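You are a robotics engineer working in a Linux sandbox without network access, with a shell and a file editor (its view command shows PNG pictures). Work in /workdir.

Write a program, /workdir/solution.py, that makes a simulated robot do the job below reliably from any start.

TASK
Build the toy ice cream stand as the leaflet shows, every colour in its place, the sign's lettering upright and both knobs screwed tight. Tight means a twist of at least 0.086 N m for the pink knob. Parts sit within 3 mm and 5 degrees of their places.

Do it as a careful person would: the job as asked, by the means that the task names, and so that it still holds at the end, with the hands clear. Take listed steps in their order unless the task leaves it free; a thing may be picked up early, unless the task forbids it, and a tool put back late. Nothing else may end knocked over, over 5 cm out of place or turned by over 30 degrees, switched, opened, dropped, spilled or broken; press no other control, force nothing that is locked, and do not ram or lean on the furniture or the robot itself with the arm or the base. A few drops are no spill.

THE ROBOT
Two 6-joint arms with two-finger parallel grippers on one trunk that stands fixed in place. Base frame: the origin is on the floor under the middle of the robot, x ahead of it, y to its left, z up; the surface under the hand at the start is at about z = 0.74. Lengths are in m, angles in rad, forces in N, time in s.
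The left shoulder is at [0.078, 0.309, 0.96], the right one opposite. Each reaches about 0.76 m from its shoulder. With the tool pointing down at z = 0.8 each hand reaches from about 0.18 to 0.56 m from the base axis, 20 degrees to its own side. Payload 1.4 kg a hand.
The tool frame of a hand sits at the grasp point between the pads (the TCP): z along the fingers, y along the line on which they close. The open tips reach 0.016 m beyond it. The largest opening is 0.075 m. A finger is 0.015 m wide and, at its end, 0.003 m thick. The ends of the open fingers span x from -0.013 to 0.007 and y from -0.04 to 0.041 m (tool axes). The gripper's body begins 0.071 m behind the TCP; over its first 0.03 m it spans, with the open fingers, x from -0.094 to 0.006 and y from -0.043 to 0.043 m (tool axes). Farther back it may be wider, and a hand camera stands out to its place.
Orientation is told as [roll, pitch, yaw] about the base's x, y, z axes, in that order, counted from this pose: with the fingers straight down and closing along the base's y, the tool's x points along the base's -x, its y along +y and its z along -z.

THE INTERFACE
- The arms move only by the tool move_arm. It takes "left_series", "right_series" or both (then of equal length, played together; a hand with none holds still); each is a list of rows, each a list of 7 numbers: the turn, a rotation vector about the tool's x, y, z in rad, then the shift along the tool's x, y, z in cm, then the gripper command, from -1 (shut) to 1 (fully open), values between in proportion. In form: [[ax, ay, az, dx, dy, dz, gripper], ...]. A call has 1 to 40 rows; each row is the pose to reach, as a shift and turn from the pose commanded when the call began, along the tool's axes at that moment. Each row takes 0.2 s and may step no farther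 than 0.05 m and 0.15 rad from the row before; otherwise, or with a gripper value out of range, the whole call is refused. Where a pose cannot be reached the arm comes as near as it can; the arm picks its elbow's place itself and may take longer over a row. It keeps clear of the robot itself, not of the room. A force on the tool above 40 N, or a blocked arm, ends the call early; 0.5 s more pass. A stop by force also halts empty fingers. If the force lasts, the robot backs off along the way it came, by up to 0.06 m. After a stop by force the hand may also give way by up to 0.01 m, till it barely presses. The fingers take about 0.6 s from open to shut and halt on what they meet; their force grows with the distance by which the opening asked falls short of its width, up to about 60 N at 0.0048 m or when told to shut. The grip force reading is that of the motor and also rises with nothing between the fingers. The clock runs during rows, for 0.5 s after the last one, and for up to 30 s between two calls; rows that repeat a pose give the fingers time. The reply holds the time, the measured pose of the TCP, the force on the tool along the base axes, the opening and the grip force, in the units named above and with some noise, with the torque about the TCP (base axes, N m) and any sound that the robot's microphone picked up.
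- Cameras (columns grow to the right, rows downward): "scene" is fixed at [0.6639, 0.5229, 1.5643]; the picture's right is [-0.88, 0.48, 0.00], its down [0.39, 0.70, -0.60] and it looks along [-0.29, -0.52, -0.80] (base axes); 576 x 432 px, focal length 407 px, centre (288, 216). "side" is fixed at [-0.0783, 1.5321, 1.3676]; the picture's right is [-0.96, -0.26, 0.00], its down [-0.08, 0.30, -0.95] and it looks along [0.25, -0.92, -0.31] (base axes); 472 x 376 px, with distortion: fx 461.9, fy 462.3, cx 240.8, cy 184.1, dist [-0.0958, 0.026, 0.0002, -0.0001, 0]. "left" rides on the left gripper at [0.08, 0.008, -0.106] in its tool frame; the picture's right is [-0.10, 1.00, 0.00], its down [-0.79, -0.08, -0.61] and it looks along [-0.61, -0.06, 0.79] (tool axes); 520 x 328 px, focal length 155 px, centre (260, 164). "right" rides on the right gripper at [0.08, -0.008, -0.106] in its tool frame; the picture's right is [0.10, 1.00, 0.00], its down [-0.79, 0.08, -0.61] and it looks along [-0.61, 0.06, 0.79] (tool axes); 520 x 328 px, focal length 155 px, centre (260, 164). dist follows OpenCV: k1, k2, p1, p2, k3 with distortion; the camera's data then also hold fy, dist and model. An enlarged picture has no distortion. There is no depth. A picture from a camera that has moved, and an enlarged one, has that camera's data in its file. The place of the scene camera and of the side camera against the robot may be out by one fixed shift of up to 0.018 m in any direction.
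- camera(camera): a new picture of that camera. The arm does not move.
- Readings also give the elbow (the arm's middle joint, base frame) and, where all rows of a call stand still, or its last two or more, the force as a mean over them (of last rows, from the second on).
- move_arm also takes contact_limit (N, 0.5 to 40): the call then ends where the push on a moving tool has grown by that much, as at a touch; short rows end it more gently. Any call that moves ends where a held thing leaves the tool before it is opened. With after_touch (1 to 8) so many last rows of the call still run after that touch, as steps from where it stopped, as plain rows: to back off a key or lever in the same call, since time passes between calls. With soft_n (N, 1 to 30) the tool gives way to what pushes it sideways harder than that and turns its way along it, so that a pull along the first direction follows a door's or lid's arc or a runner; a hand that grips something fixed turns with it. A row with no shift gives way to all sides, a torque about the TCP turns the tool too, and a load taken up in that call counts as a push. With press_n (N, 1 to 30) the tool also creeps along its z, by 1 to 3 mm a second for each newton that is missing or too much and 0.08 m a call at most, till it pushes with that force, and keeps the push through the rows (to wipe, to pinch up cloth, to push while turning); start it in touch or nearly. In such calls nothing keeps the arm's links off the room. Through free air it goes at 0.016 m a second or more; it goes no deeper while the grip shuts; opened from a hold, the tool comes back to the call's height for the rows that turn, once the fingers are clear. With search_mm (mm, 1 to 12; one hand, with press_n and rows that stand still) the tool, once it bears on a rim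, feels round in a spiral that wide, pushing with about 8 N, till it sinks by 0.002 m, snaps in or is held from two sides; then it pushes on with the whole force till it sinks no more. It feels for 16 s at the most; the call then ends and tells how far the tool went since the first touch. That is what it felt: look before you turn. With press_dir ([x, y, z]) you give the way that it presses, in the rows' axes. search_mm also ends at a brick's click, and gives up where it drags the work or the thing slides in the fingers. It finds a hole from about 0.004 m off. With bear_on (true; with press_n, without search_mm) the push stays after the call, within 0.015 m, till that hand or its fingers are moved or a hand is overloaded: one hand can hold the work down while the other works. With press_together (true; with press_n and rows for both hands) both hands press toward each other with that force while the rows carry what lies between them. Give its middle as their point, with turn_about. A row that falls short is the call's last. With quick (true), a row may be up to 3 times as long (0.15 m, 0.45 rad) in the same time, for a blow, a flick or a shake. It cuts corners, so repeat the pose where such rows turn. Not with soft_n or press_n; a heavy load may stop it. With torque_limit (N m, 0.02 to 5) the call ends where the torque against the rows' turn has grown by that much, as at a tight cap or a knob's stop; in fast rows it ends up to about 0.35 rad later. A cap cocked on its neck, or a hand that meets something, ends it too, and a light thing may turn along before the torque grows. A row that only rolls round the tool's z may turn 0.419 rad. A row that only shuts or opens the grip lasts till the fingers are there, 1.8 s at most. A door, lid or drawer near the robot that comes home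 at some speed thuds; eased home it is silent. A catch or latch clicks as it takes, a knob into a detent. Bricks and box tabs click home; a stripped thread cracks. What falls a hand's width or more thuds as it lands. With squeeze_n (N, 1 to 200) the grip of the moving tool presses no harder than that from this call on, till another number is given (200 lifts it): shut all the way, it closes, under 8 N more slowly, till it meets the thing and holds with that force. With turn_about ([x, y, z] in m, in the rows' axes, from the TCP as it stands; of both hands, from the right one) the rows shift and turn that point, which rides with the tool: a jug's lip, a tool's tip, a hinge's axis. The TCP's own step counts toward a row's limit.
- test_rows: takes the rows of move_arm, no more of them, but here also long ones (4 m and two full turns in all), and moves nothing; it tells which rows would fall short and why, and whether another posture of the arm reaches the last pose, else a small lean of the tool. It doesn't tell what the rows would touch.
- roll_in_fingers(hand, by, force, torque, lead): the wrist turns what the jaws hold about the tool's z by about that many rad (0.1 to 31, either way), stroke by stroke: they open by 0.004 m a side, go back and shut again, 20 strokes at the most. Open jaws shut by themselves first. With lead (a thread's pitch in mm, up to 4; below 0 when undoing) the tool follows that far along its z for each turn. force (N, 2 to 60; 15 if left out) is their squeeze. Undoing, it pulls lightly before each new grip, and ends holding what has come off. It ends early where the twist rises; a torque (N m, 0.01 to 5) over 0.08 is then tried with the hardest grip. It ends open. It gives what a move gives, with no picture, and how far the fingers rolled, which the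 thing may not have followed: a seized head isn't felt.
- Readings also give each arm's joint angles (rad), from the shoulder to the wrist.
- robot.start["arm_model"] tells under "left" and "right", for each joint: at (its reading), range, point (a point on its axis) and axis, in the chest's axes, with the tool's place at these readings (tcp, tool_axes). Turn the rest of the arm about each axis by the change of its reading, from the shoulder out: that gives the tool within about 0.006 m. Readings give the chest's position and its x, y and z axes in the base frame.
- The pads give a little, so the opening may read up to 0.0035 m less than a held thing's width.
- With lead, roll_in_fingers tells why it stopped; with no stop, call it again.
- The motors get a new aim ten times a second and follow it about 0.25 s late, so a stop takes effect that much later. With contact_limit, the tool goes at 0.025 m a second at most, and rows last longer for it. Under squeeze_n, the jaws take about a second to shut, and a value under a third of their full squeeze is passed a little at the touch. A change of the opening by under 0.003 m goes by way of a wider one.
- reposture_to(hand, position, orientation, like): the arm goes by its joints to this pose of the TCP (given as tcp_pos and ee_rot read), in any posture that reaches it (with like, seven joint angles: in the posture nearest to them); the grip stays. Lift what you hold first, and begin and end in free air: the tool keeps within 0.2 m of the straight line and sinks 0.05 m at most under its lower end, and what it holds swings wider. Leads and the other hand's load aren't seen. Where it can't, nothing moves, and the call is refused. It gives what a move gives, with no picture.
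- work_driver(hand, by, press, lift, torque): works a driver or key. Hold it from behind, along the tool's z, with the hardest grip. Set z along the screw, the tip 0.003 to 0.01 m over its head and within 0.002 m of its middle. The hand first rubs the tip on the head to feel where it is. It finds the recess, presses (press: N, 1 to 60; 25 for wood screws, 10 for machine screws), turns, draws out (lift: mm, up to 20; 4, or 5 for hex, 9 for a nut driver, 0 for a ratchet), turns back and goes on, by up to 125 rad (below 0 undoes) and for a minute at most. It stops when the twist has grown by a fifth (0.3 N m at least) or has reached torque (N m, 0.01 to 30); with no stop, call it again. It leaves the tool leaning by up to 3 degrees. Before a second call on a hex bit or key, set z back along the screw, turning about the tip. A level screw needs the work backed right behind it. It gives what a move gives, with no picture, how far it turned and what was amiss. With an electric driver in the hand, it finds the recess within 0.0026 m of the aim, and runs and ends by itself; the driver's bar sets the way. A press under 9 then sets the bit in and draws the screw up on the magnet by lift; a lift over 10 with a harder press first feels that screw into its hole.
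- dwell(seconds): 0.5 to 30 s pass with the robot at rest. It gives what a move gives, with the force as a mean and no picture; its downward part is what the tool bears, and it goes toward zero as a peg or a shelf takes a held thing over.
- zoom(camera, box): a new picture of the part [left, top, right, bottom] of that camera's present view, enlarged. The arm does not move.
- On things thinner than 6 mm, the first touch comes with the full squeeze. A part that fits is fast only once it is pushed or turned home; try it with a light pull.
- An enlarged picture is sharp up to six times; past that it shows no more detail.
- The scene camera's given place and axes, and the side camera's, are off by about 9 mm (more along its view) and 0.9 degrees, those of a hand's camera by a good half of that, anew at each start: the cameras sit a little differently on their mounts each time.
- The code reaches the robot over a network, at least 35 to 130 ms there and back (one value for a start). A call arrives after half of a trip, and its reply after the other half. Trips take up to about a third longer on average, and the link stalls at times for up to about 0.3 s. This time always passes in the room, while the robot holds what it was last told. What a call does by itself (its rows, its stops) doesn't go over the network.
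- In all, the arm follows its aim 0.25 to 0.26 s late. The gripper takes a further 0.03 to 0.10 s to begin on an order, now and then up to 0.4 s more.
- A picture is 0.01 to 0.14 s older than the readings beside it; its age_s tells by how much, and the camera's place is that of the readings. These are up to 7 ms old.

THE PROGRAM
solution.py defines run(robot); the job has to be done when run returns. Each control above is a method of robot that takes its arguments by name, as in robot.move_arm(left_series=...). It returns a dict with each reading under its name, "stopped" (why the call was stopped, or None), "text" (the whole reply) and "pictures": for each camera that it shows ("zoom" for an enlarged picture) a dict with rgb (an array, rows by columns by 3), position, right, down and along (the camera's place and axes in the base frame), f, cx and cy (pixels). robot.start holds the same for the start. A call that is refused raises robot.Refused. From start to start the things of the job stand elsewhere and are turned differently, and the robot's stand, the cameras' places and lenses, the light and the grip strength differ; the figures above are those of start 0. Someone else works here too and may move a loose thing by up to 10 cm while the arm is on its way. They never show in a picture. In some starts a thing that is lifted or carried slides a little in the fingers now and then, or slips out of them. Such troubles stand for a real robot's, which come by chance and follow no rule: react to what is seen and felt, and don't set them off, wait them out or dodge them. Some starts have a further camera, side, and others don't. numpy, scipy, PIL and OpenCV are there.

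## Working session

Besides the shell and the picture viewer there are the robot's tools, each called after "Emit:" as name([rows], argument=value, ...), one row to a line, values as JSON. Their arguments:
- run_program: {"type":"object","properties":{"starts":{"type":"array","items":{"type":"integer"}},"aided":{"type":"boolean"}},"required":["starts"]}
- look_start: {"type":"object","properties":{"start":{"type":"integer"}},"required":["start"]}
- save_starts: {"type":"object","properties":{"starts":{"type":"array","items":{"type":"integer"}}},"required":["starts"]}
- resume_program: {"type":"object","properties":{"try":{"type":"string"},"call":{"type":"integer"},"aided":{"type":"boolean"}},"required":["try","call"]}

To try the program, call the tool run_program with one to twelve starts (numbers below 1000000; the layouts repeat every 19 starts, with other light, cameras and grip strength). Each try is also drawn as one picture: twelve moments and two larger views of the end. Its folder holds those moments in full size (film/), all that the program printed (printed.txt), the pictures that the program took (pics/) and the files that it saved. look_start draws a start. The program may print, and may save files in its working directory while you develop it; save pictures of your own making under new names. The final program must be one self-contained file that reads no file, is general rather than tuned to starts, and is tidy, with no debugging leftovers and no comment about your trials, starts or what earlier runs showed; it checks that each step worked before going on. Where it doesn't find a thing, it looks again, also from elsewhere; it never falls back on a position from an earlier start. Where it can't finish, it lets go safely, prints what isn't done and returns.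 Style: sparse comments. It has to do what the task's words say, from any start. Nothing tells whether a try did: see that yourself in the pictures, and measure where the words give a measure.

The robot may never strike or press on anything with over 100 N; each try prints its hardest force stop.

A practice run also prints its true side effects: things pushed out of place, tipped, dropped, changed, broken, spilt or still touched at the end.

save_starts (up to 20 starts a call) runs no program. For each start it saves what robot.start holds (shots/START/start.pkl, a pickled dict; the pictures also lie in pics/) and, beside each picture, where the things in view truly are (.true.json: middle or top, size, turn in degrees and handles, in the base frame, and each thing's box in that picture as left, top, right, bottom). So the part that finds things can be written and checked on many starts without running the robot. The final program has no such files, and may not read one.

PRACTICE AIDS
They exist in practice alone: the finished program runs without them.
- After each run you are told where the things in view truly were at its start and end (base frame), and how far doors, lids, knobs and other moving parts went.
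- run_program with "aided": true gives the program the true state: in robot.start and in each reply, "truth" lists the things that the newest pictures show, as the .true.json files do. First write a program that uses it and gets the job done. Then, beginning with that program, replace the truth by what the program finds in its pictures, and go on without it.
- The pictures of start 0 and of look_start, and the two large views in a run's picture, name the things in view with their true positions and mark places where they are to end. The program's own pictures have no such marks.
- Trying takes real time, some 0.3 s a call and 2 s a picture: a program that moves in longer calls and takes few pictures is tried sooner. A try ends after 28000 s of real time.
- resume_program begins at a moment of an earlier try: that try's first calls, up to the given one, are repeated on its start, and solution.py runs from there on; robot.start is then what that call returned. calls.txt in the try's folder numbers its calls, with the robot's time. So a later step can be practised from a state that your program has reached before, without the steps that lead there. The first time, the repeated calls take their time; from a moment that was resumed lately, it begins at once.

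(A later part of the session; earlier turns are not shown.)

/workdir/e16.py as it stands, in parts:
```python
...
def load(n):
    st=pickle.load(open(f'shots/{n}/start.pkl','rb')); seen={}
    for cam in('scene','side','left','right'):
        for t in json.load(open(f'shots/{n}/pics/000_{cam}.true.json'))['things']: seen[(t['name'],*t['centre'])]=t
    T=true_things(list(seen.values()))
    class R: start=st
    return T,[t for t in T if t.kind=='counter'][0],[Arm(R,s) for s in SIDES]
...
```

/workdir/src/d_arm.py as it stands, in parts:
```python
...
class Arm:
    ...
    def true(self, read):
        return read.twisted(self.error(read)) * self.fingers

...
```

```bash
cd /workdir && cat src/e_find.py src/f_plan.py src/g_scene.py
```

```text
# ---------------------------------------------------------------- finding things

AREA = np.array([[0.14, -0.58], [0.80, 0.58]])


def agreement(view, thing, solids, slack=0.001):
    """How much of a thing the view should show, how well its edges and colour are borne out, and a better place."""
    outline = Outline(view, thing, solids, gap=4.0)
    if len(outline.points) < 8 or outline.share < 0.2:
        return 0.0, 0.0, thing.pose.p
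    scale = np.median(outline.scale)
    blur = 1.0 + (outline.rough + 0.25 * slack) * outline.scale
    shift, edges = outline.slide(*outline.trace(2 * blur + slack * outline.scale), slack * scale, blur)
    depth = np.clip(np.array([0.002, 0.004, 0.007]) * scale, 1.5, None)[:, None]
    within = (outline.pixels + shift)[:, None] - outline.normals[:, None] * depth
    colour = likeness(view.sample(within), outline.limits[:, None]).mean()
    centre = thing.centre
    place = thing.pose.p + view.at_height(view.pixels(centre) + shift, centre[2]) - centre
    return outline.share * min(1.0, len(outline.points) / 50), edges * (0.25 + 0.75 * colour), place


def belief(views, thing, solids):
    """The weight of the evidence on a thing, and how well it bears the thing out."""
    weight, score = np.array([agreement(view, thing, solids)[:2] for view in views]).T
    return weight.sum(), weight @ score / max(weight.sum(), 1e-6)


def stances(kind, fallen=False):
    """The ways in which a thing may rest on the table."""
    shape = SHAPES[kind]
    if kind == "leaflet":
        return [Pose([0, 0, TABLE + 0.006], rz(yaw) @ mat([0, 0.527, 0])) for yaw in np.arange(-8, 9) * 0.08]
    if not fallen:
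        step = 0.8 if kind == "post" else 0.1
        yaws = np.arange(0, 2 * np.pi / shape.turns, step) if shape.turns else [0.0]
        return [Pose([0, 0, TABLE + 0.005 * (kind == "post")], rz(yaw)) for yaw in yaws]
    if shape.turns:
        turns = [rz(yaw) @ mat([np.pi / 2, 0, 0]) for yaw in np.arange(0, 2 * np.pi, 0.1)]
    else:
        turns = [rz(yaw) @ mat([0, lean, 0]) for yaw in np.arange(12) * np.pi / 6 for lean in (1.3, 1.6, 2.0, 2.5)]
        turns.append(mat([0, np.pi, 0]))
    return [Pose([0, 0, TABLE - (shape.vertices @ R[2]).min()], R) for R in turns]


def sightings(view, kind, poses, solids, count=6):
    """The places at which the colours of a view suggest a thing of this kind."""
    shape = SHAPES[kind]
    main = shape.pieces[0]
    like = np.float32(likeness(view.soft, COLOURS[main.colour]))
    taken = np.zeros(like.shape, np.uint8)
    for piece, pose, _ in [*solids, *view.screens()]:
        corners = pose(piece.vertices)
        if view.scale(corners).max() < view.f / 0.01:
            cv2.fillConvexPoly(taken, cv2.convexHull(np.int32(np.clip(view.pixels(corners), -9999, 9999))), 1)
    like = np.where(taken, np.minimum(like, 0.35), like)
    points, normals = main.surface(48)
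    within, around = points - 0.003 * normals, points + (0.012 + 0.05 * shape.radius) * normals
    gap = np.clip(main.half.min() / 2, 0.005, 0.008)
    grid = np.stack(np.meshgrid(*[np.arange(*span, gap) for span in AREA.T], [0.0]), -1).reshape(-1, 3)
    found = []
    for pose in poses:
        middle = pose.R @ main.centre * [1, 1, 0]
        u = view.pixels(grid + pose(main.centre) * UP)
        shown = view.inside(u)
        cells = grid[shown][like[tuple(np.int32(u[shown].T[::-1]))] > 0.3] - middle
        cells = cells[::1 + len(cells) // 2500]
        if len(cells):
            inner, outer = (view.sample(view.pixels(cells[:, None] + pose(p)), like).mean(1) for p in (within, around))
            score = inner - 0.7 * outer
            found += [(score[k], pose.shifted(cells[k])) for k in np.argsort(-score)[:400 // len(poses) + 4] if score[k] > 0.08]
    chosen = []
    for _, pose in sorted(found, key=lambda f: -f[0]):
        if len(chosen) < count and not any(alike(shape, pose, other) for other in chosen):
            chosen.append(pose)
    return chosen


def alike(shape, a, b):
    """Whether two poses put a shape's two ends at about the same places."""
    ends = shape.centre + np.array([[-1], [1]]) * (np.eye(3)[0] if shape.turns in (1, 2) else UP) * shape.radius / 2
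    return norm(a(ends) - b(ends), axis=1).max() < 0.016


def overlaps(thing, solids):
    points = thing.pose(np.vstack([thing.shape.skin, thing.shape.centre]))
    return any(piece.distance(pose.inv()(points)).min() < -0.006
               for piece, pose, owner in solids if (thing.kind, owner.kind) != ("post", "holder"))


def find(views, kind, solids, fallen=False):
    """Things of a kind that the views show, with their scores, the best first."""
    poses, rated = stances(kind, fallen), []
    large = SHAPES[kind].radius > 0.1
    for view in views:
        for pose in sightings(view, kind, poses, solids, 14 if fallen or large else 7):
            thing = Thing(kind, pose)
            weight, score, place = agreement(view, thing, solids, 0.02 if large else 0.008)
            thing.local = Pose(place, pose.R)
            rated.append((score * min(1, 2 * weight), thing))
    tried, found = [], []
    for score, thing in sorted(rated, key=lambda r: -r[0]):
        if score < 0.12 or len(tried) >= 7 or any(alike(thing.shape, thing.pose, other) for other in tried):
            continue
        tried.append(thing.pose)
        thing.loosen(0.008 if large else 0.004, 0.003 if fallen else 0.0005, 0.15 if fallen else 0.002,
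                     0.5 if kind == "post" else 0.2 if fallen else 0.05)
        shown = [view for view in views if view.inside(view.pixels(thing.centre), -40)]
        if shown:
            fit(shown, [thing], lambda: solids, rounds=4)
            tried.append(thing.pose)
            weight, score = belief(shown, thing, solids)
            if not overlaps(thing, solids):
                found.append((score * weight / (weight + 0.3), thing))
    return sorted(found, key=lambda f: -f[0])


# ---------------------------------------------------------------- planning

PAD = np.array([-0.005, 0.0, 0.008])
TRUNK = (block("dark", 200, 435, 788, 858, -34), Pose(np.zeros(3)), None)


def probes(piece, gap, need):
    """Points over a piece, and the room that they need."""
    return thinned(np.vstack([piece.vertices, piece.surface(1500)[0]]), gap, 300), need


FINGER_PROBES = {side: list(map(probes, FINGERS[side], (0.005, 0.007, 0.009), (0, 0.002, 0.004))) for side in (-1, 1)}
HAND_PROBES = list(map(probes, HAND + LENS, (0.012, 0.015, 0.015, 0.007, 0.01), (0.006, 0.01, 0.01, 0.004, 0.006)))


def least_room(points, need, solids, least):
    """Lowers least to the distance of each row of points from the solids."""
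    centre = points.mean(1)
    radius = norm(points - centre[:, None], axis=2).max()
    low, high = centre.min(0) - radius - 0.1, centre.max(0) + radius + 0.1
    for piece, pose, _ in solids:
        middle = pose(piece.centre)
        if (middle + piece.radius > low).all() and (middle - piece.radius < high).all():
            back = pose.inv()
            near = (piece.distance(back(centre)) - radius - need < least) & (least > -0.01)
            if near.any():
                least[near] = np.minimum(least[near], piece.distance(back(points[near])).min(1) - need)


class Space:
    """Where one arm can go among the solids, with its fingers this wide and maybe a load."""

    def __init__(self, arm, solids, width, load=None, floor=TABLE):
        self.arm, self.solids, self.floor = arm, solids, floor
        self.probes = [(points + [0, side * width / 2, 0], need) for side in (-1, 1) for points, need in FINGER_PROBES[side]]
        self.probes += HAND_PROBES + ([(load.local(load.shape.skin), 0.002)] if load else [])

    def readings(self, poses):
        """Roughly what the arm would read at these poses."""
        reads = poses * self.arm.fingers.inv()
        middle = reads.p.mean(0)
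        error = self.arm.bend.error(self.arm.chain.easy(middle), 0.0)
        return Pose(reads.p - error[:3], mat(-error[3:]) @ reads.R)

    def reach(self, poses):
        """The margin to the joints' limits."""
        reads = self.readings(poses)
        return self.arm.chain.solve(reads.p, reads.R)[1]

    def room(self, poses, most=0.03):
        """The least distance to anything, up to the most that matters."""
        reads, least = self.readings(poses), np.full(len(poses.p), most)
        for points, need in self.probes:
            placed = poses(points)
            np.minimum(least, placed[..., 2].min(1) - need - self.floor, out=least)
            least_room(placed, need, self.solids, least)
            least_room(reads(points), need, [TRUNK], least)
        elbow, end, wrist = self.arm.chain.solve(poses.p, poses.R)[2]
        least_room(np.stack([wrist] + [end + (elbow - end) * k / 6 for k in range(6)], 1), 0.052, self.solids, least)
        return least

    def merit(self, poses, shifts, need=0.002):
        """How good each pose is, with its shifted copies; minus infinity where one is out of reach or blocked."""
        reach = np.min([self.reach(poses.shifted(d)) for d in shifts], 0)
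        room = np.where(reach > 0.03, 1.0, -1.0)
        for d in shifts:
            open_ = room > need
            if open_.any():
                room[open_] = np.minimum(room[open_], self.room(poses.shifted(d)[open_], 0.012))
        return np.where(room > need, np.minimum(reach, 0.35) / 0.35 + room / 0.008, -np.inf)

    def route(self, start, goal, margin=0.018):
        """A free way between two poses, by the lazy search of a roadmap."""
        rng, chain, n = np.random.default_rng(0), self.arm.chain, 500
        ends = stack([start, goal])
        tight = self.room(ends) - 0.002

        def free(a, b):
            way = stack(between([a, b], 0.012, 0.06))
            away = norm(way.p[:, None] - ends.p, axis=2)
            return (self.reach(way) > min(0.02, self.reach(ends).min() - 0.01)).all() and \
                (self.room(way) > np.minimum(margin, (tight + 0.25 * away).min(1))).all()

        if free(start, goal):
            return [goal]
        pick = rng.integers(2, size=n)
        p = start.p + rng.uniform(-0.1, 1.1, (n, 1)) * (goal.p - start.p) + rng.normal(size=(n, 3)) * [0.07, 0.07, 0.02]
        p[:, 2] += rng.uniform(0, 0.2, n)
        own = tool_axes(heading(p - chain.base) + rng.normal(size=n) * 0.4, rng.uniform(0.1, 1.0, n))
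        R = np.where(rng.random((n, 1, 1)) < 0.5, own, ends.R[pick])
        close = [end.shifted(d * k) for end in (start, goal) for k in (0.03, 0.06, 0.1, 0.15)
                 for d in (UP, -end.R[:, 2], unit(UP + unit(chain.base - end.p)))]
        nodes = Pose(np.vstack([stack(close).p, p]), np.vstack([stack(close).R, R]))
        nodes = nodes[self.reach(nodes) > 0.05]
        nodes = nodes[self.room(nodes) > margin * 0.8]
        nodes = Pose(np.vstack([ends.p, nodes.p]), np.vstack([ends.R, nodes.R]))
        angle = np.arccos(np.clip((np.einsum("aij,bij->ab", nodes.R, nodes.R) - 1) / 2, -1, 1))
        length = np.hypot(norm(nodes.p[:, None] - nodes.p, axis=2), 0.15 * angle)
        cost, checked = length + length ** 2 * 0.5 + 0.02, set()
        for _ in range(600):
            before = dijkstra(cost, indices=0, return_predecessors=True)[1]
            if before[1] < 0:
                break
            path = [1]
            while path[0]:
                path.insert(0, before[path[0]])
            for a, b in zip(path, path[1:]):
                if (a, b) not in checked:
                    if not free(nodes[a], nodes[b]):
                        cost[a, b] = cost[b, a] = 0
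                        break
                    checked.add((a, b))
            else:
                return [nodes[k] for k in path[1:]]
        raise Trouble(f"no free way for the {self.arm.side} arm")


class Grasps:
    """The ways to hold a kind of thing: poses of the tool in its frame, by yaw and sort."""

    def __init__(self, kind):
        self.kind, self.shape = kind, SHAPES[kind]
        sorts = [(tilt, *grip) for grip in self.shape.grips for tilt in np.radians(np.arange(-15, 76, 5))]
        tilt, x, height, self.width, cost = np.array(sorts).T
        self.cost = 1000 * cost + 1.5 * abs(tilt - 0.35) + 3 * np.maximum(tilt - 0.7, 0)
        count = 2 if kind == "sign" else self.shape.turns or 48
        self.yaws = np.arange(count) * 2 * np.pi / count
        R = rz(self.yaws)[:, None] @ tool_axes(0.0, tilt)
        self.poses = Pose(np.c_[x, 0 * x, height] - R @ PAD, R)

    def way_out(self, tools):
        """The direction in which the fingers come and go."""
        y = tools.R[..., 1]
        return -tools.R[..., 2] if self.kind == "post" else unit(UP - y * y[..., 2:])

    def rate(self, arm, solids, pose, slack, depth=0.0):
        """The merit of each grasp on the thing at a pose, where it has to rise by depth to come free."""
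        merit, tools = np.full((len(self.yaws), len(self.width)), -np.inf), pose * self.poses
        for width in set(self.width):
            chosen = np.broadcast_to(self.width == width, merit.shape)
            out = self.way_out(tools[chosen])
            shifts = [0 * UP, 0.025 * out, 0.05 * out] + [(depth + 0.012) * UP] * (depth > 0.02 or self.kind == "post")
            merit[chosen] = Space(arm, solids, min(width + slack, 0.075)).merit(tools[chosen], shifts)
        return merit


# ---------------------------------------------------------------- the scene

PARTS = {"sign": 1, "post": 2, "blue": 1, "purple": 1, "green": 1, "pink": 1, "yellow": 1, "brown": 1,
         "cherry": 1, "toffee": 1, "knob": 2, "cone": 3, "swirl": 1}
ORIGIN = Pose(np.zeros(3))


class Scene:
    """The arms, the cameras, and what is known of the things on the table."""

    def __init__(self, robot):
        self.arms = [Arm(robot, side) for side in SIDES]
        self.fixed = [Camera(robot, name) for name in ("scene", "side") if name in robot.start["pictures"]]
        self.things, self.counter = [], None
        self.calibrated = []

    def solids(self, *without):
        return [solid for thing in self.things if thing not in without for solid in thing.solids()]

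    def obstacles(self, arm, *without):
        return self.solids(arm.held, *without) + [s for other in self.arms if other is not arm for s in other.solids()]

    def view(self, camera, points, most=6.0):
        picture = camera.take(points, most)
        robot_debug.keep(camera.name, picture, self)  #dbg
        for arm in self.arms:
            if arm.camera is camera:
                arm.set_reading(camera_pose(picture) * arm.mount.inv())
        return View(picture, camera.frame, lambda: [s for arm in self.arms for s in arm.solids(arm.camera is camera)])

    def sees(self, camera, points, *without):
        """The share of these points that a camera has a clear view of."""
        view = View(camera.first, camera.frame)
        blockers = self.solids(*without) + [s for arm in self.arms for s in arm.solids(arm.camera is camera)]
        return (view.inside(view.pixels(points)) & ~view.hidden(points, blockers)).mean()

    def travel(self, arm, goal, margin=0.018):
        space = Space(arm, self.obstacles(arm), max(arm.width, 0 if arm.held else arm.opening), arm.held, TABLE + 0.06)
        way = space.route(arm.pose, goal, margin)
        arm.residue = np.zeros(6)
        say("travel", arm.side, [w.p for w in way])  #dbg
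        stopped = arm.move(*way, rest=1)
        if stopped:
            raise Trouble(stopped)
        if norm(arm.read.minus(arm.command) * [1, 1, 0.5, 0.15, 0.15, 0.15]) > 0.008:
            say("resync", arm.read.minus(arm.command))  #dbg
            arm.command = arm.read
            arm.move(goal, rest=1)

    def choose_parking(self, arm):
        side = -arm.chain.sign
        spots = [Pose([x, y * side, 1.0], tool_axes(yaw * side, 0.1))
                 for x, y, yaw in ((0.24, 0.42, 0.3), (0.19, 0.5, 0.8), (0.11, 0.54, 1.3))]
        grid = np.array([[x, y, TABLE + z] for x in np.arange(0.2, 0.7, 0.04) for y in np.arange(-0.48, 0.45, 0.04)
                         for z in (0, 0.15)])
        view = View(self.fixed[0].first, self.fixed[0].frame)
        arm.parking = min(spots, key=lambda spot: view.hidden(grid, arm.solids(pose=spot)).mean())

    def park(self, arm):
        if norm(arm.pose.p - arm.parking.p) > 0.03:
            self.travel(arm, arm.parking)

    def register(self, camera, frame):
        """Fits an uncertain frame that carries the camera to the counter. Returns the picture's view if that worked."""
        corners = self.counter.pose(self.counter.shape.vertices)
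        local, cov, rng, best = frame.local, frame.cov, np.random.default_rng(0), (0, None)
        doubt = np.sqrt(np.diag(cov)[:3].max()) + np.sqrt(np.diag(cov)[3:].max()) * norm(corners[0] - frame.pose.p)
        view = self.view(camera, (corners[:, None] + cube(0, 0.005 + 1.2 * doubt)).reshape(-1, 3))
        local, cov = frame.local, frame.cov
        for k in range(12):
            x = rng.multivariate_normal(np.zeros(6), cov) * (k > 0)
            count, share = fit([view], [self.counter], self.solids, 6, {frame: local * Pose(x[:3], mat(x[3:]))})[view, self.counter]
            best = max(best, (share * min(1, count / 120), frame.local), key=lambda b: b[0])
            frame.local, frame.cov = local, cov
            if best[0] > 0.72:
                break
        say("register", camera.name, k, "%.2f" % best[0], "doubt %.4f" % doubt)  #dbg
        if best[0] < 0.5:
            return None
        if doubt > 0.012:
            frame.local = best[1]
            view = self.view(camera, corners)
            frame.local, frame.cov = local, cov
        fit([view], [self.counter], self.solids, 3, {frame: best[1]}, min(1, 0.002 / doubt))
        return view

    def calibrate(self, arm):
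        view = self.register(arm.camera, arm.hand)
        if view:
            say("  hand off", arm.side, arm.pose.minus(arm.true(arm.read)) * 1000)  #dbg
            arm.learn()
        return view

    def find_fingers(self, arm):
        """Measures where the fingers are against the hand's camera."""
        frame = Frame(ORIGIN, spread(0.005, 0.005, 0.005, 0.008, 0.008, 0.008))
        views, tips, report = [], [], {}
        for width in (0.03, 0.07):
            arm.open_to(width)
            tips = [Thing(f"tip{side}", Pose([0, side * arm.width / 2, 0]), None, frame) for side in (-1, 1)]
            view = self.view(arm.camera, arm.pose(cube(0, 1) * [0.015, width / 2 + 0.012, 0.018]))
            view.frame, view.screens = Frame(arm.camera.frame.local), list
            report = fit([view], tips, rounds=7)
            say("fingers", arm.side, frame.local.minus(ORIGIN) * 1000, list(report.values()))  #dbg
        if min(share for _, share in report.values()) < 0.4:
            return False
        arm.fingers = arm.fingers * frame.local
        arm.camera.frame.local = arm.fingers.inv() * arm.mount
        arm.set_reading(arm.read)
        return True

    def viewpoints(self, arm, point, heights, most):
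        """Free and varied poses of a hand from which its camera sees a point."""
        rng, n = np.random.default_rng(len(self.things)), 400
        yaw = heading(point - arm.chain.base) + rng.uniform(-0.7, 0.7, n)
        p = point * [1, 1, 0] - rz(yaw)[..., 0] * rng.uniform(0, 0.14, (n, 1)) + np.outer(rng.uniform(*heights, n), UP)
        poses = Pose(p, tool_axes(yaw + rng.uniform(-0.2, 0.2, n), rng.uniform(0.1, 0.7, n)))
        space = Space(arm, self.obstacles(arm), 0.075, arm.held, TABLE + 0.06)
        poses = poses[space.reach(poses) > 0.15]
        poses = poses[space.room(poses) > 0.028] if len(poses.p) else poses
        if not len(poses.p):
            return []
        marks = np.c_[poses.p, 0.1 * poses.R.reshape(-1, 9)]
        return [poses[(marks == mark).all(1).argmax()] for mark in thinned(marks, 0.02, most)]

    def find_counter(self):
        area = np.array([[x, y, TABLE] for x in (0.2, 0.7) for y in (-0.35, 0.35)])
        for camera in self.fixed[:1] + [arm.camera for arm in self.arms] + self.fixed[1:]:
            rated = []
            for _, found in find([self.view(camera, area)], "counter", [])[:2]:
                view = self.view(camera, found.pose(found.shape.vertices * [1.15, 1.3, 1]))
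                for turn in (0, np.pi):
                    thing = Thing("counter", found.pose * Pose([0, 0, 0], rz(turn)))
                    thing.loosen(0.01, 0.015, 0.025, 0.04)
                    fit([view.frozen()], [thing], rounds=6)
                    rated.append((belief([view], thing, [])[1], thing))
                score, thing = max(rated, key=lambda r: r[0])
                say("counter", camera.name, [round(r[0], 2) for r in rated], thing.pose.p, thing.pose.yaw)  #dbg
                if score > 0.4:
                    place = view.at_height(view.pixels(thing.pose.p), TABLE)
                    self.counter = Thing("counter", Pose(place, rz(thing.pose.yaw)))
                    self.things.append(self.counter)
                    return
        raise Trouble("the counter was not found")

    def prepare(self):
        for arm in self.arms:
            self.choose_parking(arm)
            arm.move(Pose([*arm.pose.p[:2] * [0.9, 1], 1.0], arm.pose.R), arm.parking, rest=1)
        self.find_counter()
        for camera in self.fixed:
            if self.register(camera, camera.frame):
                self.calibrated.append(camera)
                camera.frame.cov = None
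        self.survey()
        for arm in self.arms:
            for pose in self.viewpoints(arm, self.counter.centre, (0.85, 0.93), 3):
                self.travel(arm, pose, 0.025)
                self.calibrate(arm)
                if not arm.fingers.p.any():
                    self.find_fingers(arm)
            self.park(arm)

    def overview(self):
        """Close pictures of the whole table from the fixed cameras."""
        tiles = [cube(0, 1) * [0.25, 0.19, 0.02] + [0.44, y, TABLE + 0.02] for y in (-0.32, 0, 0.3)]
        return [self.view(camera, tile).frozen() for camera in self.calibrated for tile in tiles]

    def look_from(self, arm, x, y, yaw, tilt):
        """A picture of the table from high above it."""
        side = -arm.chain.sign
        arm.residue = np.zeros(6)
        arm.move(Pose([x, y * side, 1.03], tool_axes(yaw * side, tilt)), rest=1)
        if not self.calibrate(arm):
            return []
        return [self.view(arm.camera, cube(0, 1) * [0.2, 0.27, 0.02] + [0.43, 0.2 * side, TABLE]).frozen()]

    def survey(self):
        views = self.overview()
        for arm in self.arms:
            for spot in ((0.27, 0.3, -0.3, 0.1), (0.33, 0.15, -0.15, 0.15), (0.42, 0.32, 0.0, 0.3)):
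                views += self.look_from(arm, *spot)
            arm.move(arm.parking)
        self.recognise(views)

    def recognise(self, views):
        for kind, count in PARTS.items():
            for score, thing in find(views, kind, self.solids()):
                if score > 0.25 and sum(t.kind == kind for t in self.things) < count and not overlaps(thing, self.solids()):
                    self.things.append(thing)

    def look(self, arm, points, things, fixed_too=True, wide=False):
        """Fits the hand and these things to fresh pictures. Returns the share of each thing's outline that was found."""
        views = [self.view(arm.camera, points)]
        if wide:
            views.append(self.view(arm.camera, self.counter.pose(self.counter.shape.vertices)))
        for camera in self.calibrated * fixed_too:
            if self.sees(camera, points.mean(0) + (points - points.mean(0)) / 2, *things) > 0.2:
                views.append(self.view(camera, points))
                views[-1].frame = Frame(ORIGIN, spread(0.0015, 0.0015, 0.002, 0.0005, 0.0005, 0.001), camera.frame)
        report = fit(views, things, self.solids)
        robot_debug.draw(views, things, self)  #dbg
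        found = {}
        for thing in things:
            count, share = np.array([report[view, thing] for view in views]).T
            found[thing] = count @ share / (count.sum() + 5)
        say("  look", " ".join(f"{t.kind}:{found[t]:.2f}" + str([report[v, t][0] for v in views]) for t in things), "hand", arm.pose.minus(arm.true(arm.read)) * 1000)  #dbg
        return found
```

```bash
cd /workdir && cat src/h_work.py src/x_dev.py exp.py ed.py lg.py mont.py
```

```text
# ---------------------------------------------------------------- the work

SQUEEZE = 50


class Seat:
    """A place of the leaflet: where a part goes, how deep it slides in, and the seats that bear it."""

    def __init__(self, kind, x, y, z, depth, *bearers):
        self.kind, self.local, self.depth, self.bearers = kind, Pose(np.array([x, y, z]) / 1000), depth / 1000, bearers
        self.thing = None

    def pose(self, counter):
        """Right over what bears it, as that truly stands."""
        pose = counter.pose * self.local
        if not self.bearers:
            return pose
        tips = np.array([seat.thing.pose(seat.thing.shape.height * UP) for seat in self.bearers])
        turn = rz(heading(tips[1] - tips[0])) if len(tips) > 1 else pose.R
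        return Pose([*tips.mean(0)[:2], pose.p[2]], turn)


def leaflet():
    """The seats in the order of the leaflet's steps."""
    seats = [Seat("cone", *hole, 18, 18) for hole in ROUND_HOLES]
    for row, z in ((("pink", "yellow", "blue"), 74), (("brown", "green", "purple"), 108), (("swirl", "cherry", "toffee"), 142)):
        seats += [Seat(kind, *hole, z, 11, below) for kind, hole, below in zip(row, ROUND_HOLES, seats[-3:])]
    posts = [Seat("post", *hole, 18, 18) for hole in SQUARE_HOLES]
    knobs = [Seat("knob", *hole, 214, 16, post) for hole, post in zip(SQUARE_HOLES, posts)]
    return seats + posts + [Seat("sign", 0, SQUARE_HOLES[0][1], 174, 56, *posts)] + knobs


class Builder(Scene):
    def __init__(self, robot):
        super().__init__(robot)
        self.seats = leaflet()

    def loose(self):
        fixed = [self.counter] + [seat.thing for seat in self.seats]
        return [thing for thing in self.things if thing not in fixed and thing.kind in PARTS]

    def near(self, point, radius):
        return [thing for thing in self.things if thing.kind in [*PARTS, "counter"]
                and norm(thing.pose(thing.shape.skin) - point, axis=1).min() < radius]

    # ------------------------------------------------------------ choosing

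    def rate_pick(self, arm, grasps, thing, pose):
        solids = self.solids(thing) + Thing(thing.kind, pose).solids()
        return grasps.rate(arm, solids, pose, 0.014 if thing.kind == "sign" else 0.02, 0.016 * (thing.kind == "post"))

    def rate_place(self, arm, grasps, thing, pose, depth):
        return grasps.rate(arm, self.solids(thing), pose, 0.012, depth).max(0) - grasps.cost

    def choose(self, seat):
        """The arm, the thing and the grasp that serve best to fill a seat."""
        grasps, best = Grasps(seat.kind), (-np.inf,)
        for arm in self.arms:
            for thing in self.loose():
                if thing.kind == seat.kind:
                    merit = self.rate_pick(arm, grasps, thing, thing.pose)
                    if np.isfinite(merit).any():
                        merit = merit + self.rate_place(arm, grasps, thing, seat.pose(self.counter), seat.depth)
                        k = np.unravel_index(merit.argmax(), merit.shape)
                        best = max(best, (merit[k], arm, thing, grasps, k), key=lambda b: b[0])
        if best[0] == -np.inf:
            raise Trouble(f"no way to bring the {seat.kind}")
        say("choose", seat.kind, best[1].side, "%.1f" % best[0], best[4], "tilt", np.degrees(np.pi - grasps.poses[best[4]].lean).round())  #dbg
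        return best[1:]

    # ------------------------------------------------------------ taking and putting

    def pick(self, arm, thing, grasps, k):
        grasp, width = grasps.poses[k], grasps.width[k[1]]
        out = grasps.way_out(thing.pose * grasp)
        for other in self.arms:
            if other is not arm:
                self.park(other)
        arm.opening = min(width + (0.014 if thing.kind == "sign" else 0.02), 0.075)
        self.travel(arm, (thing.pose * grasp).shifted(0.05 * out))
        for gap in (0.022, 0.0):
            for other in self.near(thing.centre, 0.08):
                if other in self.loose():
                    other.loosen(0.003, 0.0003, 0.003, 0.02)
            found = self.look(arm, cube(arm.pose.p - 0.03 * out, 0.04), self.near(thing.centre, 0.08), fixed_too=gap > 0)
            if found[thing] < 0.4:
                raise Trouble(f"the {thing.kind} is not where it was")
            arm.learn(lasting=False)
            check(thing)  #dbg
            goal = (thing.pose * grasp).shifted(gap * out)
            if arm.advance(goal.shifted(0.016 * out), goal) or norm(arm.pose.p - goal.p) > 0.008:
                raise Trouble(f"the fingers did not get to the {thing.kind}")
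        local = arm.pose.inv() * thing.pose
        say("  at grasp", arm.pose.minus(thing.pose * grasp) * 1000)  #dbg
        arm.open_to(0, squeeze_n=SQUEEZE)
        say("  width", arm.width, width)  #dbg
        if abs(arm.width - width + 0.001) > 0.006:
            raise Trouble(f"the fingers missed the {thing.kind}")
        local.p[1] -= local(grasp(PAD))[1]
        arm.held, thing.local, thing.parent = thing, local, arm.hand
        stopped = arm.nudge(0.035 * (UP if thing.kind == "post" else out), step=0.012)
        if stopped:
            raise Trouble(stopped)

    def hover_look(self, arm, seat, slid, wide):
        thing = arm.held
        thing.cov = spread(*[0.001 * slid] * 3, *[0.015 * slid] * 3)
        pose = seat.pose(self.counter)
        things = [thing] + [t for t in self.near(pose.p, 0.13) if t is not thing and t not in self.loose()]
        for other in things[1:]:
            if other is not self.counter:
                other.loosen(0.0004, 0.0003, 0.003, 0.005)
        points = np.vstack([thing.pose(thing.shape.skin), cube(pose.p + seat.depth * UP, 0.03)])
        found = self.look(arm, points, things, wide=wide)
        arm.learn(lasting=found.get(self.counter, 0) > 0.6)
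        check(thing)  #dbg
        return found[thing]

    def place(self, arm, seat):
        thing, depth = arm.held, seat.depth
        turns = Pose(np.zeros(3), rz(Grasps(seat.kind).yaws))

        def over(height, turn):
            return seat.pose(self.counter).raised(height) * turn * thing.local.inv()

        space = Space(arm, self.obstacles(arm), arm.width + 0.012)
        tools = over(0, Pose(np.zeros((len(turns.R), 3)), turns.R))
        merit = space.merit(tools, [0 * UP, depth * UP, (depth + 0.015) * UP], 0.0)
        if merit.max() == -np.inf:
            raise Trouble(f"no way to set the {thing.kind} as it is held")
        turn = Pose(np.zeros(3), turns.R[merit.argmax()])
        self.travel(arm, over(depth + 0.024, turn))
        self.hover_look(arm, seat, 3, True)
        for attempt in range(7):
            aside = 0.0013 * (attempt > 1) * rz(2.5 * attempt)[0]
            arm.advance(over(depth + 0.018, turn).shifted(aside), over(depth + 0.008, turn).shifted(aside))
            self.hover_look(arm, seat, 1, False)
            say("  aim", (thing.pose.minus(seat.pose(self.counter) * turn)) * 1000)  #dbg
            goal = over(depth, turn).shifted(aside)
            arm.advance(goal.raised(0.005), goal.raised(-0.013), step=0.004)
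            height = thing.pose.p[2] - seat.pose(self.counter).p[2]
            say("  down", (thing.pose.minus(seat.pose(self.counter) * turn)) * 1000, arm.force)  #dbg
            check(thing)  #dbg
            if height < depth - 0.006:
                if thing.kind != "knob":
                    arm.nudge(-(height + 0.003) * UP, step=0.005)
                say("  home", (thing.pose.minus(seat.pose(self.counter) * turn)) * 1000, arm.force)  #dbg
                return
            if thing.kind == "knob":
                return
            arm.nudge(0.037 * UP, step=0.012)
        raise Trouble(f"the {thing.kind} does not go in")

    def release(self, arm, out):
        thing = arm.held
        thing.put(thing.pose, None, self.counter)
        arm.held = None
        arm.open_to(arm.width + 0.013)
        arm.nudge(0.045 * out, step=0.015)

    def fill(self, seat):
        arm, thing, grasps, k = self.choose(seat)
        self.pick(arm, thing, grasps, k)
        self.place(arm, seat)
        self.release(arm, grasps.way_out(arm.pose))
        self.confirm(arm, seat, thing)

    def confirm(self, arm, seat, thing):
        pose = seat.pose(self.counter)
        turn = np.round((thing.pose.yaw - pose.yaw) / (np.pi / 2)) * np.pi / 2
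        thing.put(pose * Pose(np.zeros(3), rz(turn)), None, self.counter)
        thing.loosen(0.001, 0.002, 0.01, 0.02)
        things = [t for t in self.near(pose.p, 0.1) if t not in self.loose() or t is thing]
        found = self.look(arm, np.vstack([thing.pose(thing.shape.skin), cube(pose.p, 0.03)]), things)
        say("  confirm", thing.pose.minus(pose) * 1000)  #dbg
        check(thing)  #dbg
        seat.thing = thing


import pickle, time, sys, traceback, os
D = np.radians
KIND={'toy ice cream counter':'counter','toy cone':'cone','toy cream swirl':'swirl','toy cherry':'cherry','toy toffee stick':'toffee','green post':'post','ice cream sign':'sign',**{c+' toy scoop':c for c in 'pink yellow blue brown green purple'.split()}}
class Spy:
    """Logs every call."""
    def __init__(s, robot):
        global robot_debug
        robot_debug = s
        s.r = robot; s.start = robot.start; s.Refused = robot.Refused; s.log = []; s.truth = {}; s.n = 0; s.t = 0; s.views = []; s.scene = None; s.nd = 0
        s.take(robot.start); s.f = open('dbg.txt', 'w'); s.t0 = time.time()
    def take(s, r):
        if r.get('truth'): s.last = r['truth']; s.truth_n = s.n
    def __getattr__(s, name):
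        if name.startswith('__') or name == 'last': raise AttributeError(name)
        def f(**k):
            r = getattr(s.r, name)(**k); s.n += 1
            s.t = r.get('time_s', s.t); s.take(r)
            s.log.append((name, k, {a: b for a, b in r.items() if a != 'pictures'}))
            extra = [l for l in r['text'].split('\n') if not l.startswith(('left_', 'right_', 'chest', 'time_s', 'taken')) and 'joints allow' not in l and 'of its own' not in l and 'as much as was asked' not in l]
            if extra: say('   >>', name, ' | '.join(extra)[:400])
            return r
        return f
    def keep(s, name, pic, scene):
        s.scene = scene; P = camera_pose(pic); cam = [c for c in scene.fixed + [a.camera for a in scene.arms] if c.name == name][0]
        s.views.append(dict(cam=name, n=s.n, rgb=cv2.imencode('.jpg', pic['rgb'], [1, 97])[1], p=P.p, R=P.R, f=pic['f'], c=np.array([pic['cx'], pic['cy']]) - .5, truth=getattr(s, 'last', None),
            est=(cam.frame.pose.p, cam.frame.pose.R), arms={a.side: (a.pose.p, a.pose.R, a.width) for a in scene.arms}, things=[(t.kind, t.pose.p, t.pose.R) for t in scene.things]))
    def draw(s, views, things, scene):
        ims = []
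        for v in views:
            im = np.uint8(v.rgb).copy()
            for t in things:
                for p in Outline(v, t, scene.solids(), gap=8).pixels: cv2.circle(im, tuple(np.int32(p * 16)), 13, (0, 255, 0), -1, 16, 4)
            ims.append(cv2.resize(im, (int(im.shape[1] * 328 / im.shape[0]), 328), interpolation=cv2.INTER_AREA))
        cv2.imwrite('L%04d.jpg' % s.n, np.hstack(ims)[:, :, ::-1])
    def save(s):
        pickle.dump((s.log, s.views), open('log.pkl', 'wb'))
def say(*a):
    s = robot_debug
    np.set_printoptions(precision=3 if a and a[0] in ('travel',) else 1 if any(isinstance(x, np.ndarray) and abs(x).max() > 1.2 for x in a) else 4, suppress=True, linewidth=300, legacy='1.25')
    print(f'[{s.n} {s.t:.0f}]', *a, file=s.f, flush=True)
def true_things():
    out = []
    for t in getattr(robot_debug, 'last', []):
        if t['name'] in KIND:
            th = Thing(KIND[t['name']], Pose([*t['centre'][:2], t['centre'][2] - SHAPES[KIND[t['name']]].centre[2]], rz(D(t['yaw'])))); th.tilt = t['tilt']; out.append(th)
    return out
def gauge():
    C = [t for t in true_things() if t.kind == 'counter']
    if C: robot_debug.C = C[0]
    return robot_debug.scene.counter.pose * robot_debug.C.pose.inv()
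def check(thing):
    if not true_things(): return
    G = gauge(); T = [t for t in true_things() if t.kind == thing.kind]
    if T:
        t = min(T, key=lambda t: norm(G(t.centre) - thing.centre))
        say('    truth-est', thing.kind, (G(t.centre) - thing.centre) * 1000, 'tilt', t.tilt, 'est %.1f' % np.degrees(thing.pose.lean), 'dyaw %.1f' % np.degrees(wrap((G * t.pose).yaw - thing.pose.yaw, np.pi / 2)) if thing.shape.turns else '', 'age', robot_debug.n - robot_debug.truth_n)
def aided_recognise(self, views):
    """Truth for all but the knobs."""
    st = robot_debug.start['truth']; robot_debug.last = st; G = gauge()
    for t in true_things():
        if t.kind != 'counter': self.things.append(Thing(t.kind, G * t.pose))
    a, b = [t for t in self.things if t.kind == 'post']
    self.things.append(Thing('holder', Pose([*(a.pose.p + b.pose.p)[:2] / 2, TABLE], rz(heading(b.pose.p - a.pose.p)))))
    f = find(views, 'knob', self.solids()); say('knobs', [(round(s, 2), t.pose.p) for s, t in f[:3]])
    for s, t in f:
        if sum(x.kind == 'knob' for x in self.things) < 2 and not overlaps(t, self.solids()): self.things.append(t)
def stash(b, name):
    robot = robot_debug; cams = b.fixed + [a.camera for a in b.arms]
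    class P(pickle.Pickler):
        def persistent_id(s, o):
            if o is robot: return 'robot'
            if isinstance(o, type) and o.__name__ in globals() and globals()[o.__name__] is o and o.__module__ == Pose.__module__: return 'cls ' + o.__name__
            if isinstance(o, Shape): return 'shape ' + [k for k, v in SHAPES.items() if v is o][0]
    P(open(name + '.pkl', 'wb'), 2).dump(b); say('STASH', name, 'call', robot.n)
def unstash(path):
    class U(pickle.Unpickler):
        def persistent_load(s, i): return robot_debug if i == 'robot' else globals()[i[4:]] if i[0] == 'c' else SHAPES[i[6:]]
    b = U(open(path, 'rb')).load(); robot_debug.scene = b; return b
def guarded(go):
    def run(robot):
        robot = Spy(robot)
        try: go(robot)
        except Exception: say(traceback.format_exc()); print(traceback.format_exc()[-300:])
        finally: robot.save(); say('real %.0f s' % (time.time() - robot.t0))
    return run
Scene.recognise=aided_recognise
@guarded
def run(robot):
    b=Builder(robot); b.prepare(); stash(b,'prep')
    for i in (12,13,14):
        b.fill(b.seats[i]); stash(b,'s%d'%i)
    seat=b.seats[15]; arm,thing,g,k=b.choose(seat); b.pick(arm,thing,g,k); stash(b,'held'); b.place(arm,seat); stash(b,'on')
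def edit(f,*pairs):
    s=open(f).read()
    for a,b in pairs:
        assert s.count(a)==1,(f,a,s.count(a))
        s=s.replace(a,b)
    open(f,'w').write(s)
def swap(f,a,b,new):
    s=open(f).read(); i=s.index(a); j=s.index(b,i+1) if b else len(s); open(f,'w').write(s[:i]+new+s[j:])
import glob,pickle,sys,time,json
for f in sorted(glob.glob('/workdir/src/[a-w]_*.py')): exec(compile(open(f).read(),f,'exec'))
np.set_printoptions(precision=4,suppress=True,linewidth=200)
D=np.radians
def getlog(r):
    log,vs=pickle.load(open(glob.glob(f'runs/{r}*/log.pkl')[0],'rb'))
    for d in vs:
        d['v']=View(dict(rgb=cv2.imdecode(d['rgb'],1),f=d['f'],cx=d['c'][0]+.5,cy=d['c'][1]+.5),Frame(Pose(d['p'],d['R'])))
    return log,vs
def u8(i): return np.uint8(np.clip(i,0,255))
def sheet(ims,out='v/a.png',cols=4,sc=1,names=None):
    ims=[cv2.resize(u8(i),None,fx=sc,fy=sc,interpolation=cv2.INTER_AREA) for i in ims]
    h=max(i.shape[0] for i in ims);w=max(i.shape[1] for i in ims);cols=min(cols,len(ims))
    M=np.zeros((-(-len(ims)//cols)*h,cols*w,3),np.uint8)
    for k,i in enumerate(ims):
        i=i.copy()
        if names: cv2.putText(i,str(names[k]),(3,14),0,0.5,(255,255,0),1)
        M[k//cols*h:k//cols*h+i.shape[0],k%cols*w:k%cols*w+i.shape[1]]=i
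    cv2.imwrite(out,M[:,:,::-1])
def dots(im,u,c=(0,255,0),r=.8):
    for p in u: cv2.circle(im,tuple(np.int32(np.clip(p,-3000,3000)*16)),int(r*16),c,-1,16,4)
    return im
def overlay(v,things,solids=(),k=1,crop=None,r=.8):
    im=u8(cv2.resize(v.rgb,None,fx=k,fy=k,interpolation=cv2.INTER_CUBIC)); us=[]
    for t in things:
        o=Outline(v,t,solids); dots(im,(o.pixels+.5)*k-.5,r=r); us.append(o.pixels)
    if crop:
        u=np.vstack(us)
        if len(u):
            c=((u.min(0)+u.max(0))/2*k).astype(int); x,y=np.clip(c-crop//2,0,np.maximum(np.array(im.shape[1::-1])-crop,0)); im=im[y:y+crop,x:x+crop]
    return im
KIND={'toy ice cream counter':'counter','toy cone':'cone','toy cream swirl':'swirl','toy cherry':'cherry','toy toffee stick':'toffee','green post':'post','ice cream sign':'sign',**{c+' toy scoop':c for c in 'pink yellow blue brown green purple'.split()}}
def true_things(truth):
    return [Thing(KIND[t['name']],Pose([*t['centre'][:2],t['foot_top_z'][0]],rz(D(t['yaw'])))) for t in truth if t['name'] in KIND]
import sys,cv2,numpy as np
out=sys.argv[1]; cols=int(sys.argv[2]); sc=float(sys.argv[3])
ims=[]
for f in sys.argv[4:]:
    im=cv2.imread(f)
    im=cv2.resize(im,None,fx=sc,fy=sc,interpolation=cv2.INTER_CUBIC if sc>1 else cv2.INTER_AREA)
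    cv2.putText(im,f.split('/')[-1][:-4],(3,14),0,0.5,(0,255,255),1)
    ims.append(im)
h=max(i.shape[0] for i in ims);w=max(i.shape[1] for i in ims)
rows=-(-len(ims)//cols)
M=np.zeros((rows*h,cols*w,3),np.uint8)
for k,i in enumerate(ims):
    M[k//cols*h:k//cols*h+i.shape[0],k%cols*w:k%cols*w+i.shape[1]]=i
cv2.imwrite(out,M)
```

View /workdir/start0/pics/000_scene.png

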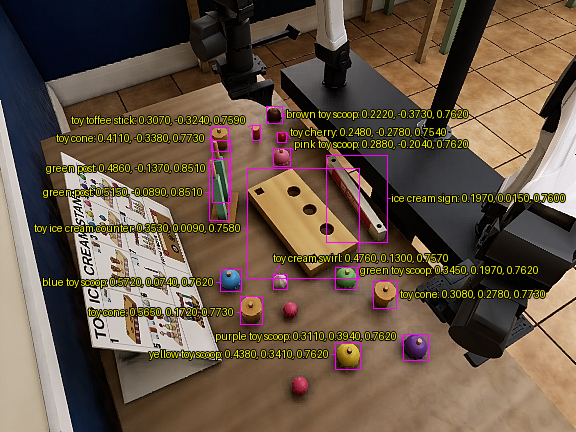

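```bash
cd /workdir && ls runs | tail -8 && ls runs/016_start7 && tail -40 runs/016_start7/dbg.txt | cut -c1-260 && tail -5 runs/016_start7/calls.txt | cut -c1-200 && cat runs/016_start7/printed.txt | head -20
```

```text
011_start8
011_start9
012_start0
013_start0
014_start7
015_start7
016_start6
016_start7
L0062.jpg
L0064.jpg
L0072.jpg
L0076.jpg
L0083.jpg
L0087.jpg
L0089.jpg
L0097.jpg
L0101.jpg
L0108.jpg
L0112.jpg
L0114.jpg
L0122.jpg
L0126.jpg
L0133.jpg
L0138.jpg
L0140.jpg
L0148.jpg
L0152.jpg
calls.txt
dbg.txt
film
film.png
held.pkl
log.pkl
on.pkl
pics
prep.pkl
printed.txt
s12.pkl
s13.pkl
s14.pkl
solution.py
[108 127]   look counter:0.92[98, 174, 160] post:0.93[107, 131, 106] hand [-0.4435 -0.6911  0.115  -0.6124 -0.9208 -0.8557]
[108 127]   confirm [ 0.  -0.1  4.  -1.4 -1.7 -4.3]
[108 127]     truth-est post [ 0.1 -0.6 -4. ] tilt 0 est 0.1 dyaw 0.2 age 0
[108 127] STASH s13 call 108
[108 127] choose sign right 3.5 (1, 258) tilt 40.0
[108 127] travel right [array([ 0.399, -0.213,  0.927]), array([ 0.257, -0.132,  0.817])]
[112 134]   look sign:0.69[90, 209, 109] hand [-0.3 -0.1  0.6 -2.7  0.5  0.4]
[112 134]     truth-est sign [0.9113 0.5725 0.1652] tilt 0 est 0.7 dyaw -0.1 age 0
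[114 136]   look sign:0.96[116] hand [-0.1463  0.1834  0.302  -0.2231  0.6341  0.1431]
[114 136]     truth-est sign [0.4 1.8 0.2] tilt 0 est 0.7 dyaw 0.0 age 0
[115 137]   at grasp [ 0.2  2.   0.5  5.6 -5.9  5.5]
[116 139]   width 0.0218 0.022
[117 140] travel right [array([ 0.435, -0.129,  1.041]), array([ 0.456, -0.12 ,  1.021])]
[122 146]   look sign:0.72[99, 66, 242, 225] post:0.84[0, 0, 105, 28] post:0.83[0, 0, 24, 87] hand [-0.8 -0.4  3.1 -2.8  7.  -0.7]
[122 146]     truth-est sign [ 0.6778  0.5453 -0.6249] tilt 1 est 1.2 dyaw -0.1 age 0
[126 148]   look sign:0.72[103, 230, 225] post:0.94[0, 93, 26] post:0.94[0, 19, 81] hand [ 0.5 -0.3 -0.5  0.1  5.8 -0.7]
[126 148]     truth-est sign [ 0.884   0.5172 -0.5775] tilt 0 est 0.9 dyaw 0.1 age 0
[126 148]   aim [-0.3  0.5 61.6 -4.3 15.3 -0.9]
[127 151]   down [ 0.4  1.5 42.   2.6  4.8 -0.5] [-2.3 -1.  -3.6]
[127 151]     truth-est sign [-0.7 -1.3 -1. ] tilt 0 est 0.3 dyaw 0.1 age 0
[128 154]   home [ 1.9  1.5  5.1  4.7 -7.7 -4.2] [ 2.3 -0.2  2.9]
[133 157]   look sign:0.75[94, 255, 254] hand [ 0.8  0.1 -0.7 -1.4  0.7 -1. ]
[133 157]   confirm [-0.1 -0.5  4.4  1.1 18.7 -2.6]
[133 157]     truth-est sign [ 0.5994  0.5959 -0.4088] tilt 0 est 1.1 dyaw 0.2 age 0
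[133 157] STASH s14 call 133
[133 157] choose knob left 2.9 (40, 29) tilt 35.0
[133 157] travel right [array([ 0.351, -0.232,  1.034]), array([ 0.24, -0.42,  1.  ])]
[134 164] travel left [array([0.606, 0.149, 0.81 ])]
[138 168]   look swirl:0.79[38, 42, 35] knob:0.97[45, 65, 29] hand [-1.  -1.1  0.1 -2.5  1.6  0.2]
[140 170]   look swirl:0.59[41] knob:0.85[47] hand [-0.0128 -0.1668  0.0792 -0.3654  0.2299  0.0946]
[141 172]   at grasp [ 0.5 -0.2 -0.6  0.8  2.8 -0.6]
[142 174]   width 0.029 0.031
[143 175] STASH held call 143
[143 175] travel left [array([0.527, 0.097, 0.943]), array([0.469, 0.045, 1.036]), array([0.469, 0.028, 1.012])]
[148 182]   look knob:0.81[33, 0, 46, 33] post:0.75[25, 72, 30, 29] sign:0.67[62, 60, 91, 264] hand [-1.  -1.7  3.3  1.5  8.  -2.5]
[152 184]   look knob:0.83[52, 44, 31] post:0.68[13, 14, 24] sign:0.67[74, 84, 258] hand [ 0.3 -0.4 -0.6  2.6  3.2  1. ]
[152 184]   aim [ 0.4  0.  24.1 -8.1  1.8  2.6]
[153 188]   down [ -1.3  -0.7  15.4 -11.6  -6.3   4.7] [ 2.  -0.5  4.9]
[153 188] STASH on call 153
[153 188] real 352 s
149 184.5 s move_arm
150 184.6 s zoom
151 184.7 s zoom
152 184.7 s zoom
153 187.5 s move_arm
```

```bash
cd /workdir && ls v | head -50; ls shots/0 shots/0/* | head -30; python3 -c "
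import json
t=json.load(open('shots/0/pics/000_scene.true.json')) if __import__('os').path.exists('shots/0/pics/000_scene.true.json') else None
print(json.dumps(t)[:1500])"
```

```text
a.png
b.png
c.png
d0.png
d5.png
m0.png
m1.png
m2.png
shots/0/start.pkl

shots/0:
pics
start.pkl

shots/0/pics:
000_left.json
000_left.png
000_left.true.json
000_right.json
000_right.png
000_right.true.json
000_scene.json
000_scene.png
000_scene.true.json
000_side.json
000_side.png
000_side.true.json
{"time_s": 0.0, "things": [{"name": "toy ice cream counter", "centre": [0.353, 0.009, 0.758], "size": [0.28, 0.136, 0.036], "yaw": -86.0, "tilt": 0, "foot_top_z": [0.74, 0.776], "box": [247, 168, 359, 278]}, {"name": "toy cone", "centre": [0.565, 0.172, 0.773], "size": [0.044, 0.044, 0.067], "yaw": -76.0, "tilt": 0, "foot_top_z": [0.74, 0.807], "box": [240, 296, 262, 324]}, {"name": "pink toy scoop", "centre": [0.288, -0.204, 0.762], "size": [0.046, 0.045, 0.045], "yaw": 14.0, "tilt": 0, "foot_top_z": [0.74, 0.785], "box": [273, 148, 290, 166]}, {"name": "brown toy scoop", "centre": [0.222, -0.373, 0.762], "size": [0.046, 0.045, 0.045], "yaw": -62.0, "tilt": 0, "foot_top_z": [0.74, 0.785], "box": [266, 106, 282, 123]}, {"name": "toy cream swirl", "centre": [0.476, 0.13, 0.757], "size": [0.03, 0.029, 0.035], "yaw": -176.0, "tilt": 0, "foot_top_z": [0.74, 0.775], "box": [273, 274, 287, 289]}, {"name": "toy cone", "centre": [0.411, -0.338, 0.773], "size": [0.044, 0.044, 0.067], "yaw": 139.0, "tilt": 0, "foot_top_z": [0.74, 0.807], "box": [211, 127, 228, 151]}, {"name": "yellow toy scoop", "centre": [0.438, 0.341, 0.762], "size": [0.046, 0.045, 0.045], "yaw": -159.0, "tilt": 0, "foot_top_z": [0.74, 0.785], "box": [335, 343, 360, 369]}, {"name": "green toy scoop", "centre": [0.345, 0.197, 0.762], "size":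 [0.046, 0.045, 0.045], "yaw": -71.0, "tilt": 0, "foot_top_z": [0.74, 0.785], "box": [335, 267, 356, 289]}, {"name": "toy cherry", "centre": [0.248, -0.278, 0.754], "size": [0.028,
```

```bash
cd /workdir && python3 - <<'E'
import pickle,cv2,numpy as np
log,vs=pickle.load(open('runs/016_start7/log.pkl','rb'))
ims=[cv2.imdecode(d['rgb'],1)[:,:,::-1] for d in vs if d['n'] in (145,147,150,151,152,148)]
print([(d['n'],d['cam']) for d in vs if d['n']>143])
h=max(i.shape[0] for i in ims);w=max(i.shape[1] for i in ims)
M=np.zeros((2*h,3*w,3),np.uint8)
for k,i in enumerate(ims): M[k//3*h:k//3*h+i.shape[0],k%3*w:k%3*w+i.shape[1]]=i
cv2.imwrite('v/a.png',M)
print(log[-1][2]['text'])
E
```

```text
[(145, 'left'), (146, 'left'), (147, 'scene'), (148, 'side'), (150, 'left'), (151, 'scene'), (152, 'side')]
time_s: 187.5
left_tcp_pos: [0.4634, 0.0166, 0.9886]
left_ee_rot: [0.141, -0.607, -1.625]
left_force: [2.0, -0.5, 4.9]
left_torque: [0.18, 0.19, 0.0]
left_width: 0.029
left_gripper_force: 48.8
left_joint angles: [0.529, 0.569, 0.0, 1.11, 1.021, 1.117, -0.948]
left_elbow: [0.1995, 0.2205, 1.1842]
right_tcp_pos: [0.2402, -0.416, 0.9957]
right_ee_rot: [0.002, -0.127, -0.267]
right_force: [-0.1, -0.3, -0.1]
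right_torque: [0.02, 0.01, -0.01]
right_width: 0.0348
right_gripper_force: 0.1
right_joint angles: [-0.545, -0.169, 0.0, 1.902, 1.286, 1.534, -0.274]
right_elbow: [0.0413, -0.2884, 1.2193]
left joints allow a turn about the tool's z of: [1.047, -3.142]
chest position: [-0.0002, -0.0001, 0.9599]
chest axes: [[1.0, 0.0, 0.0001], [0.0, 1.0, 0.0], [-0.0001, 0.0, 1.0]]
```

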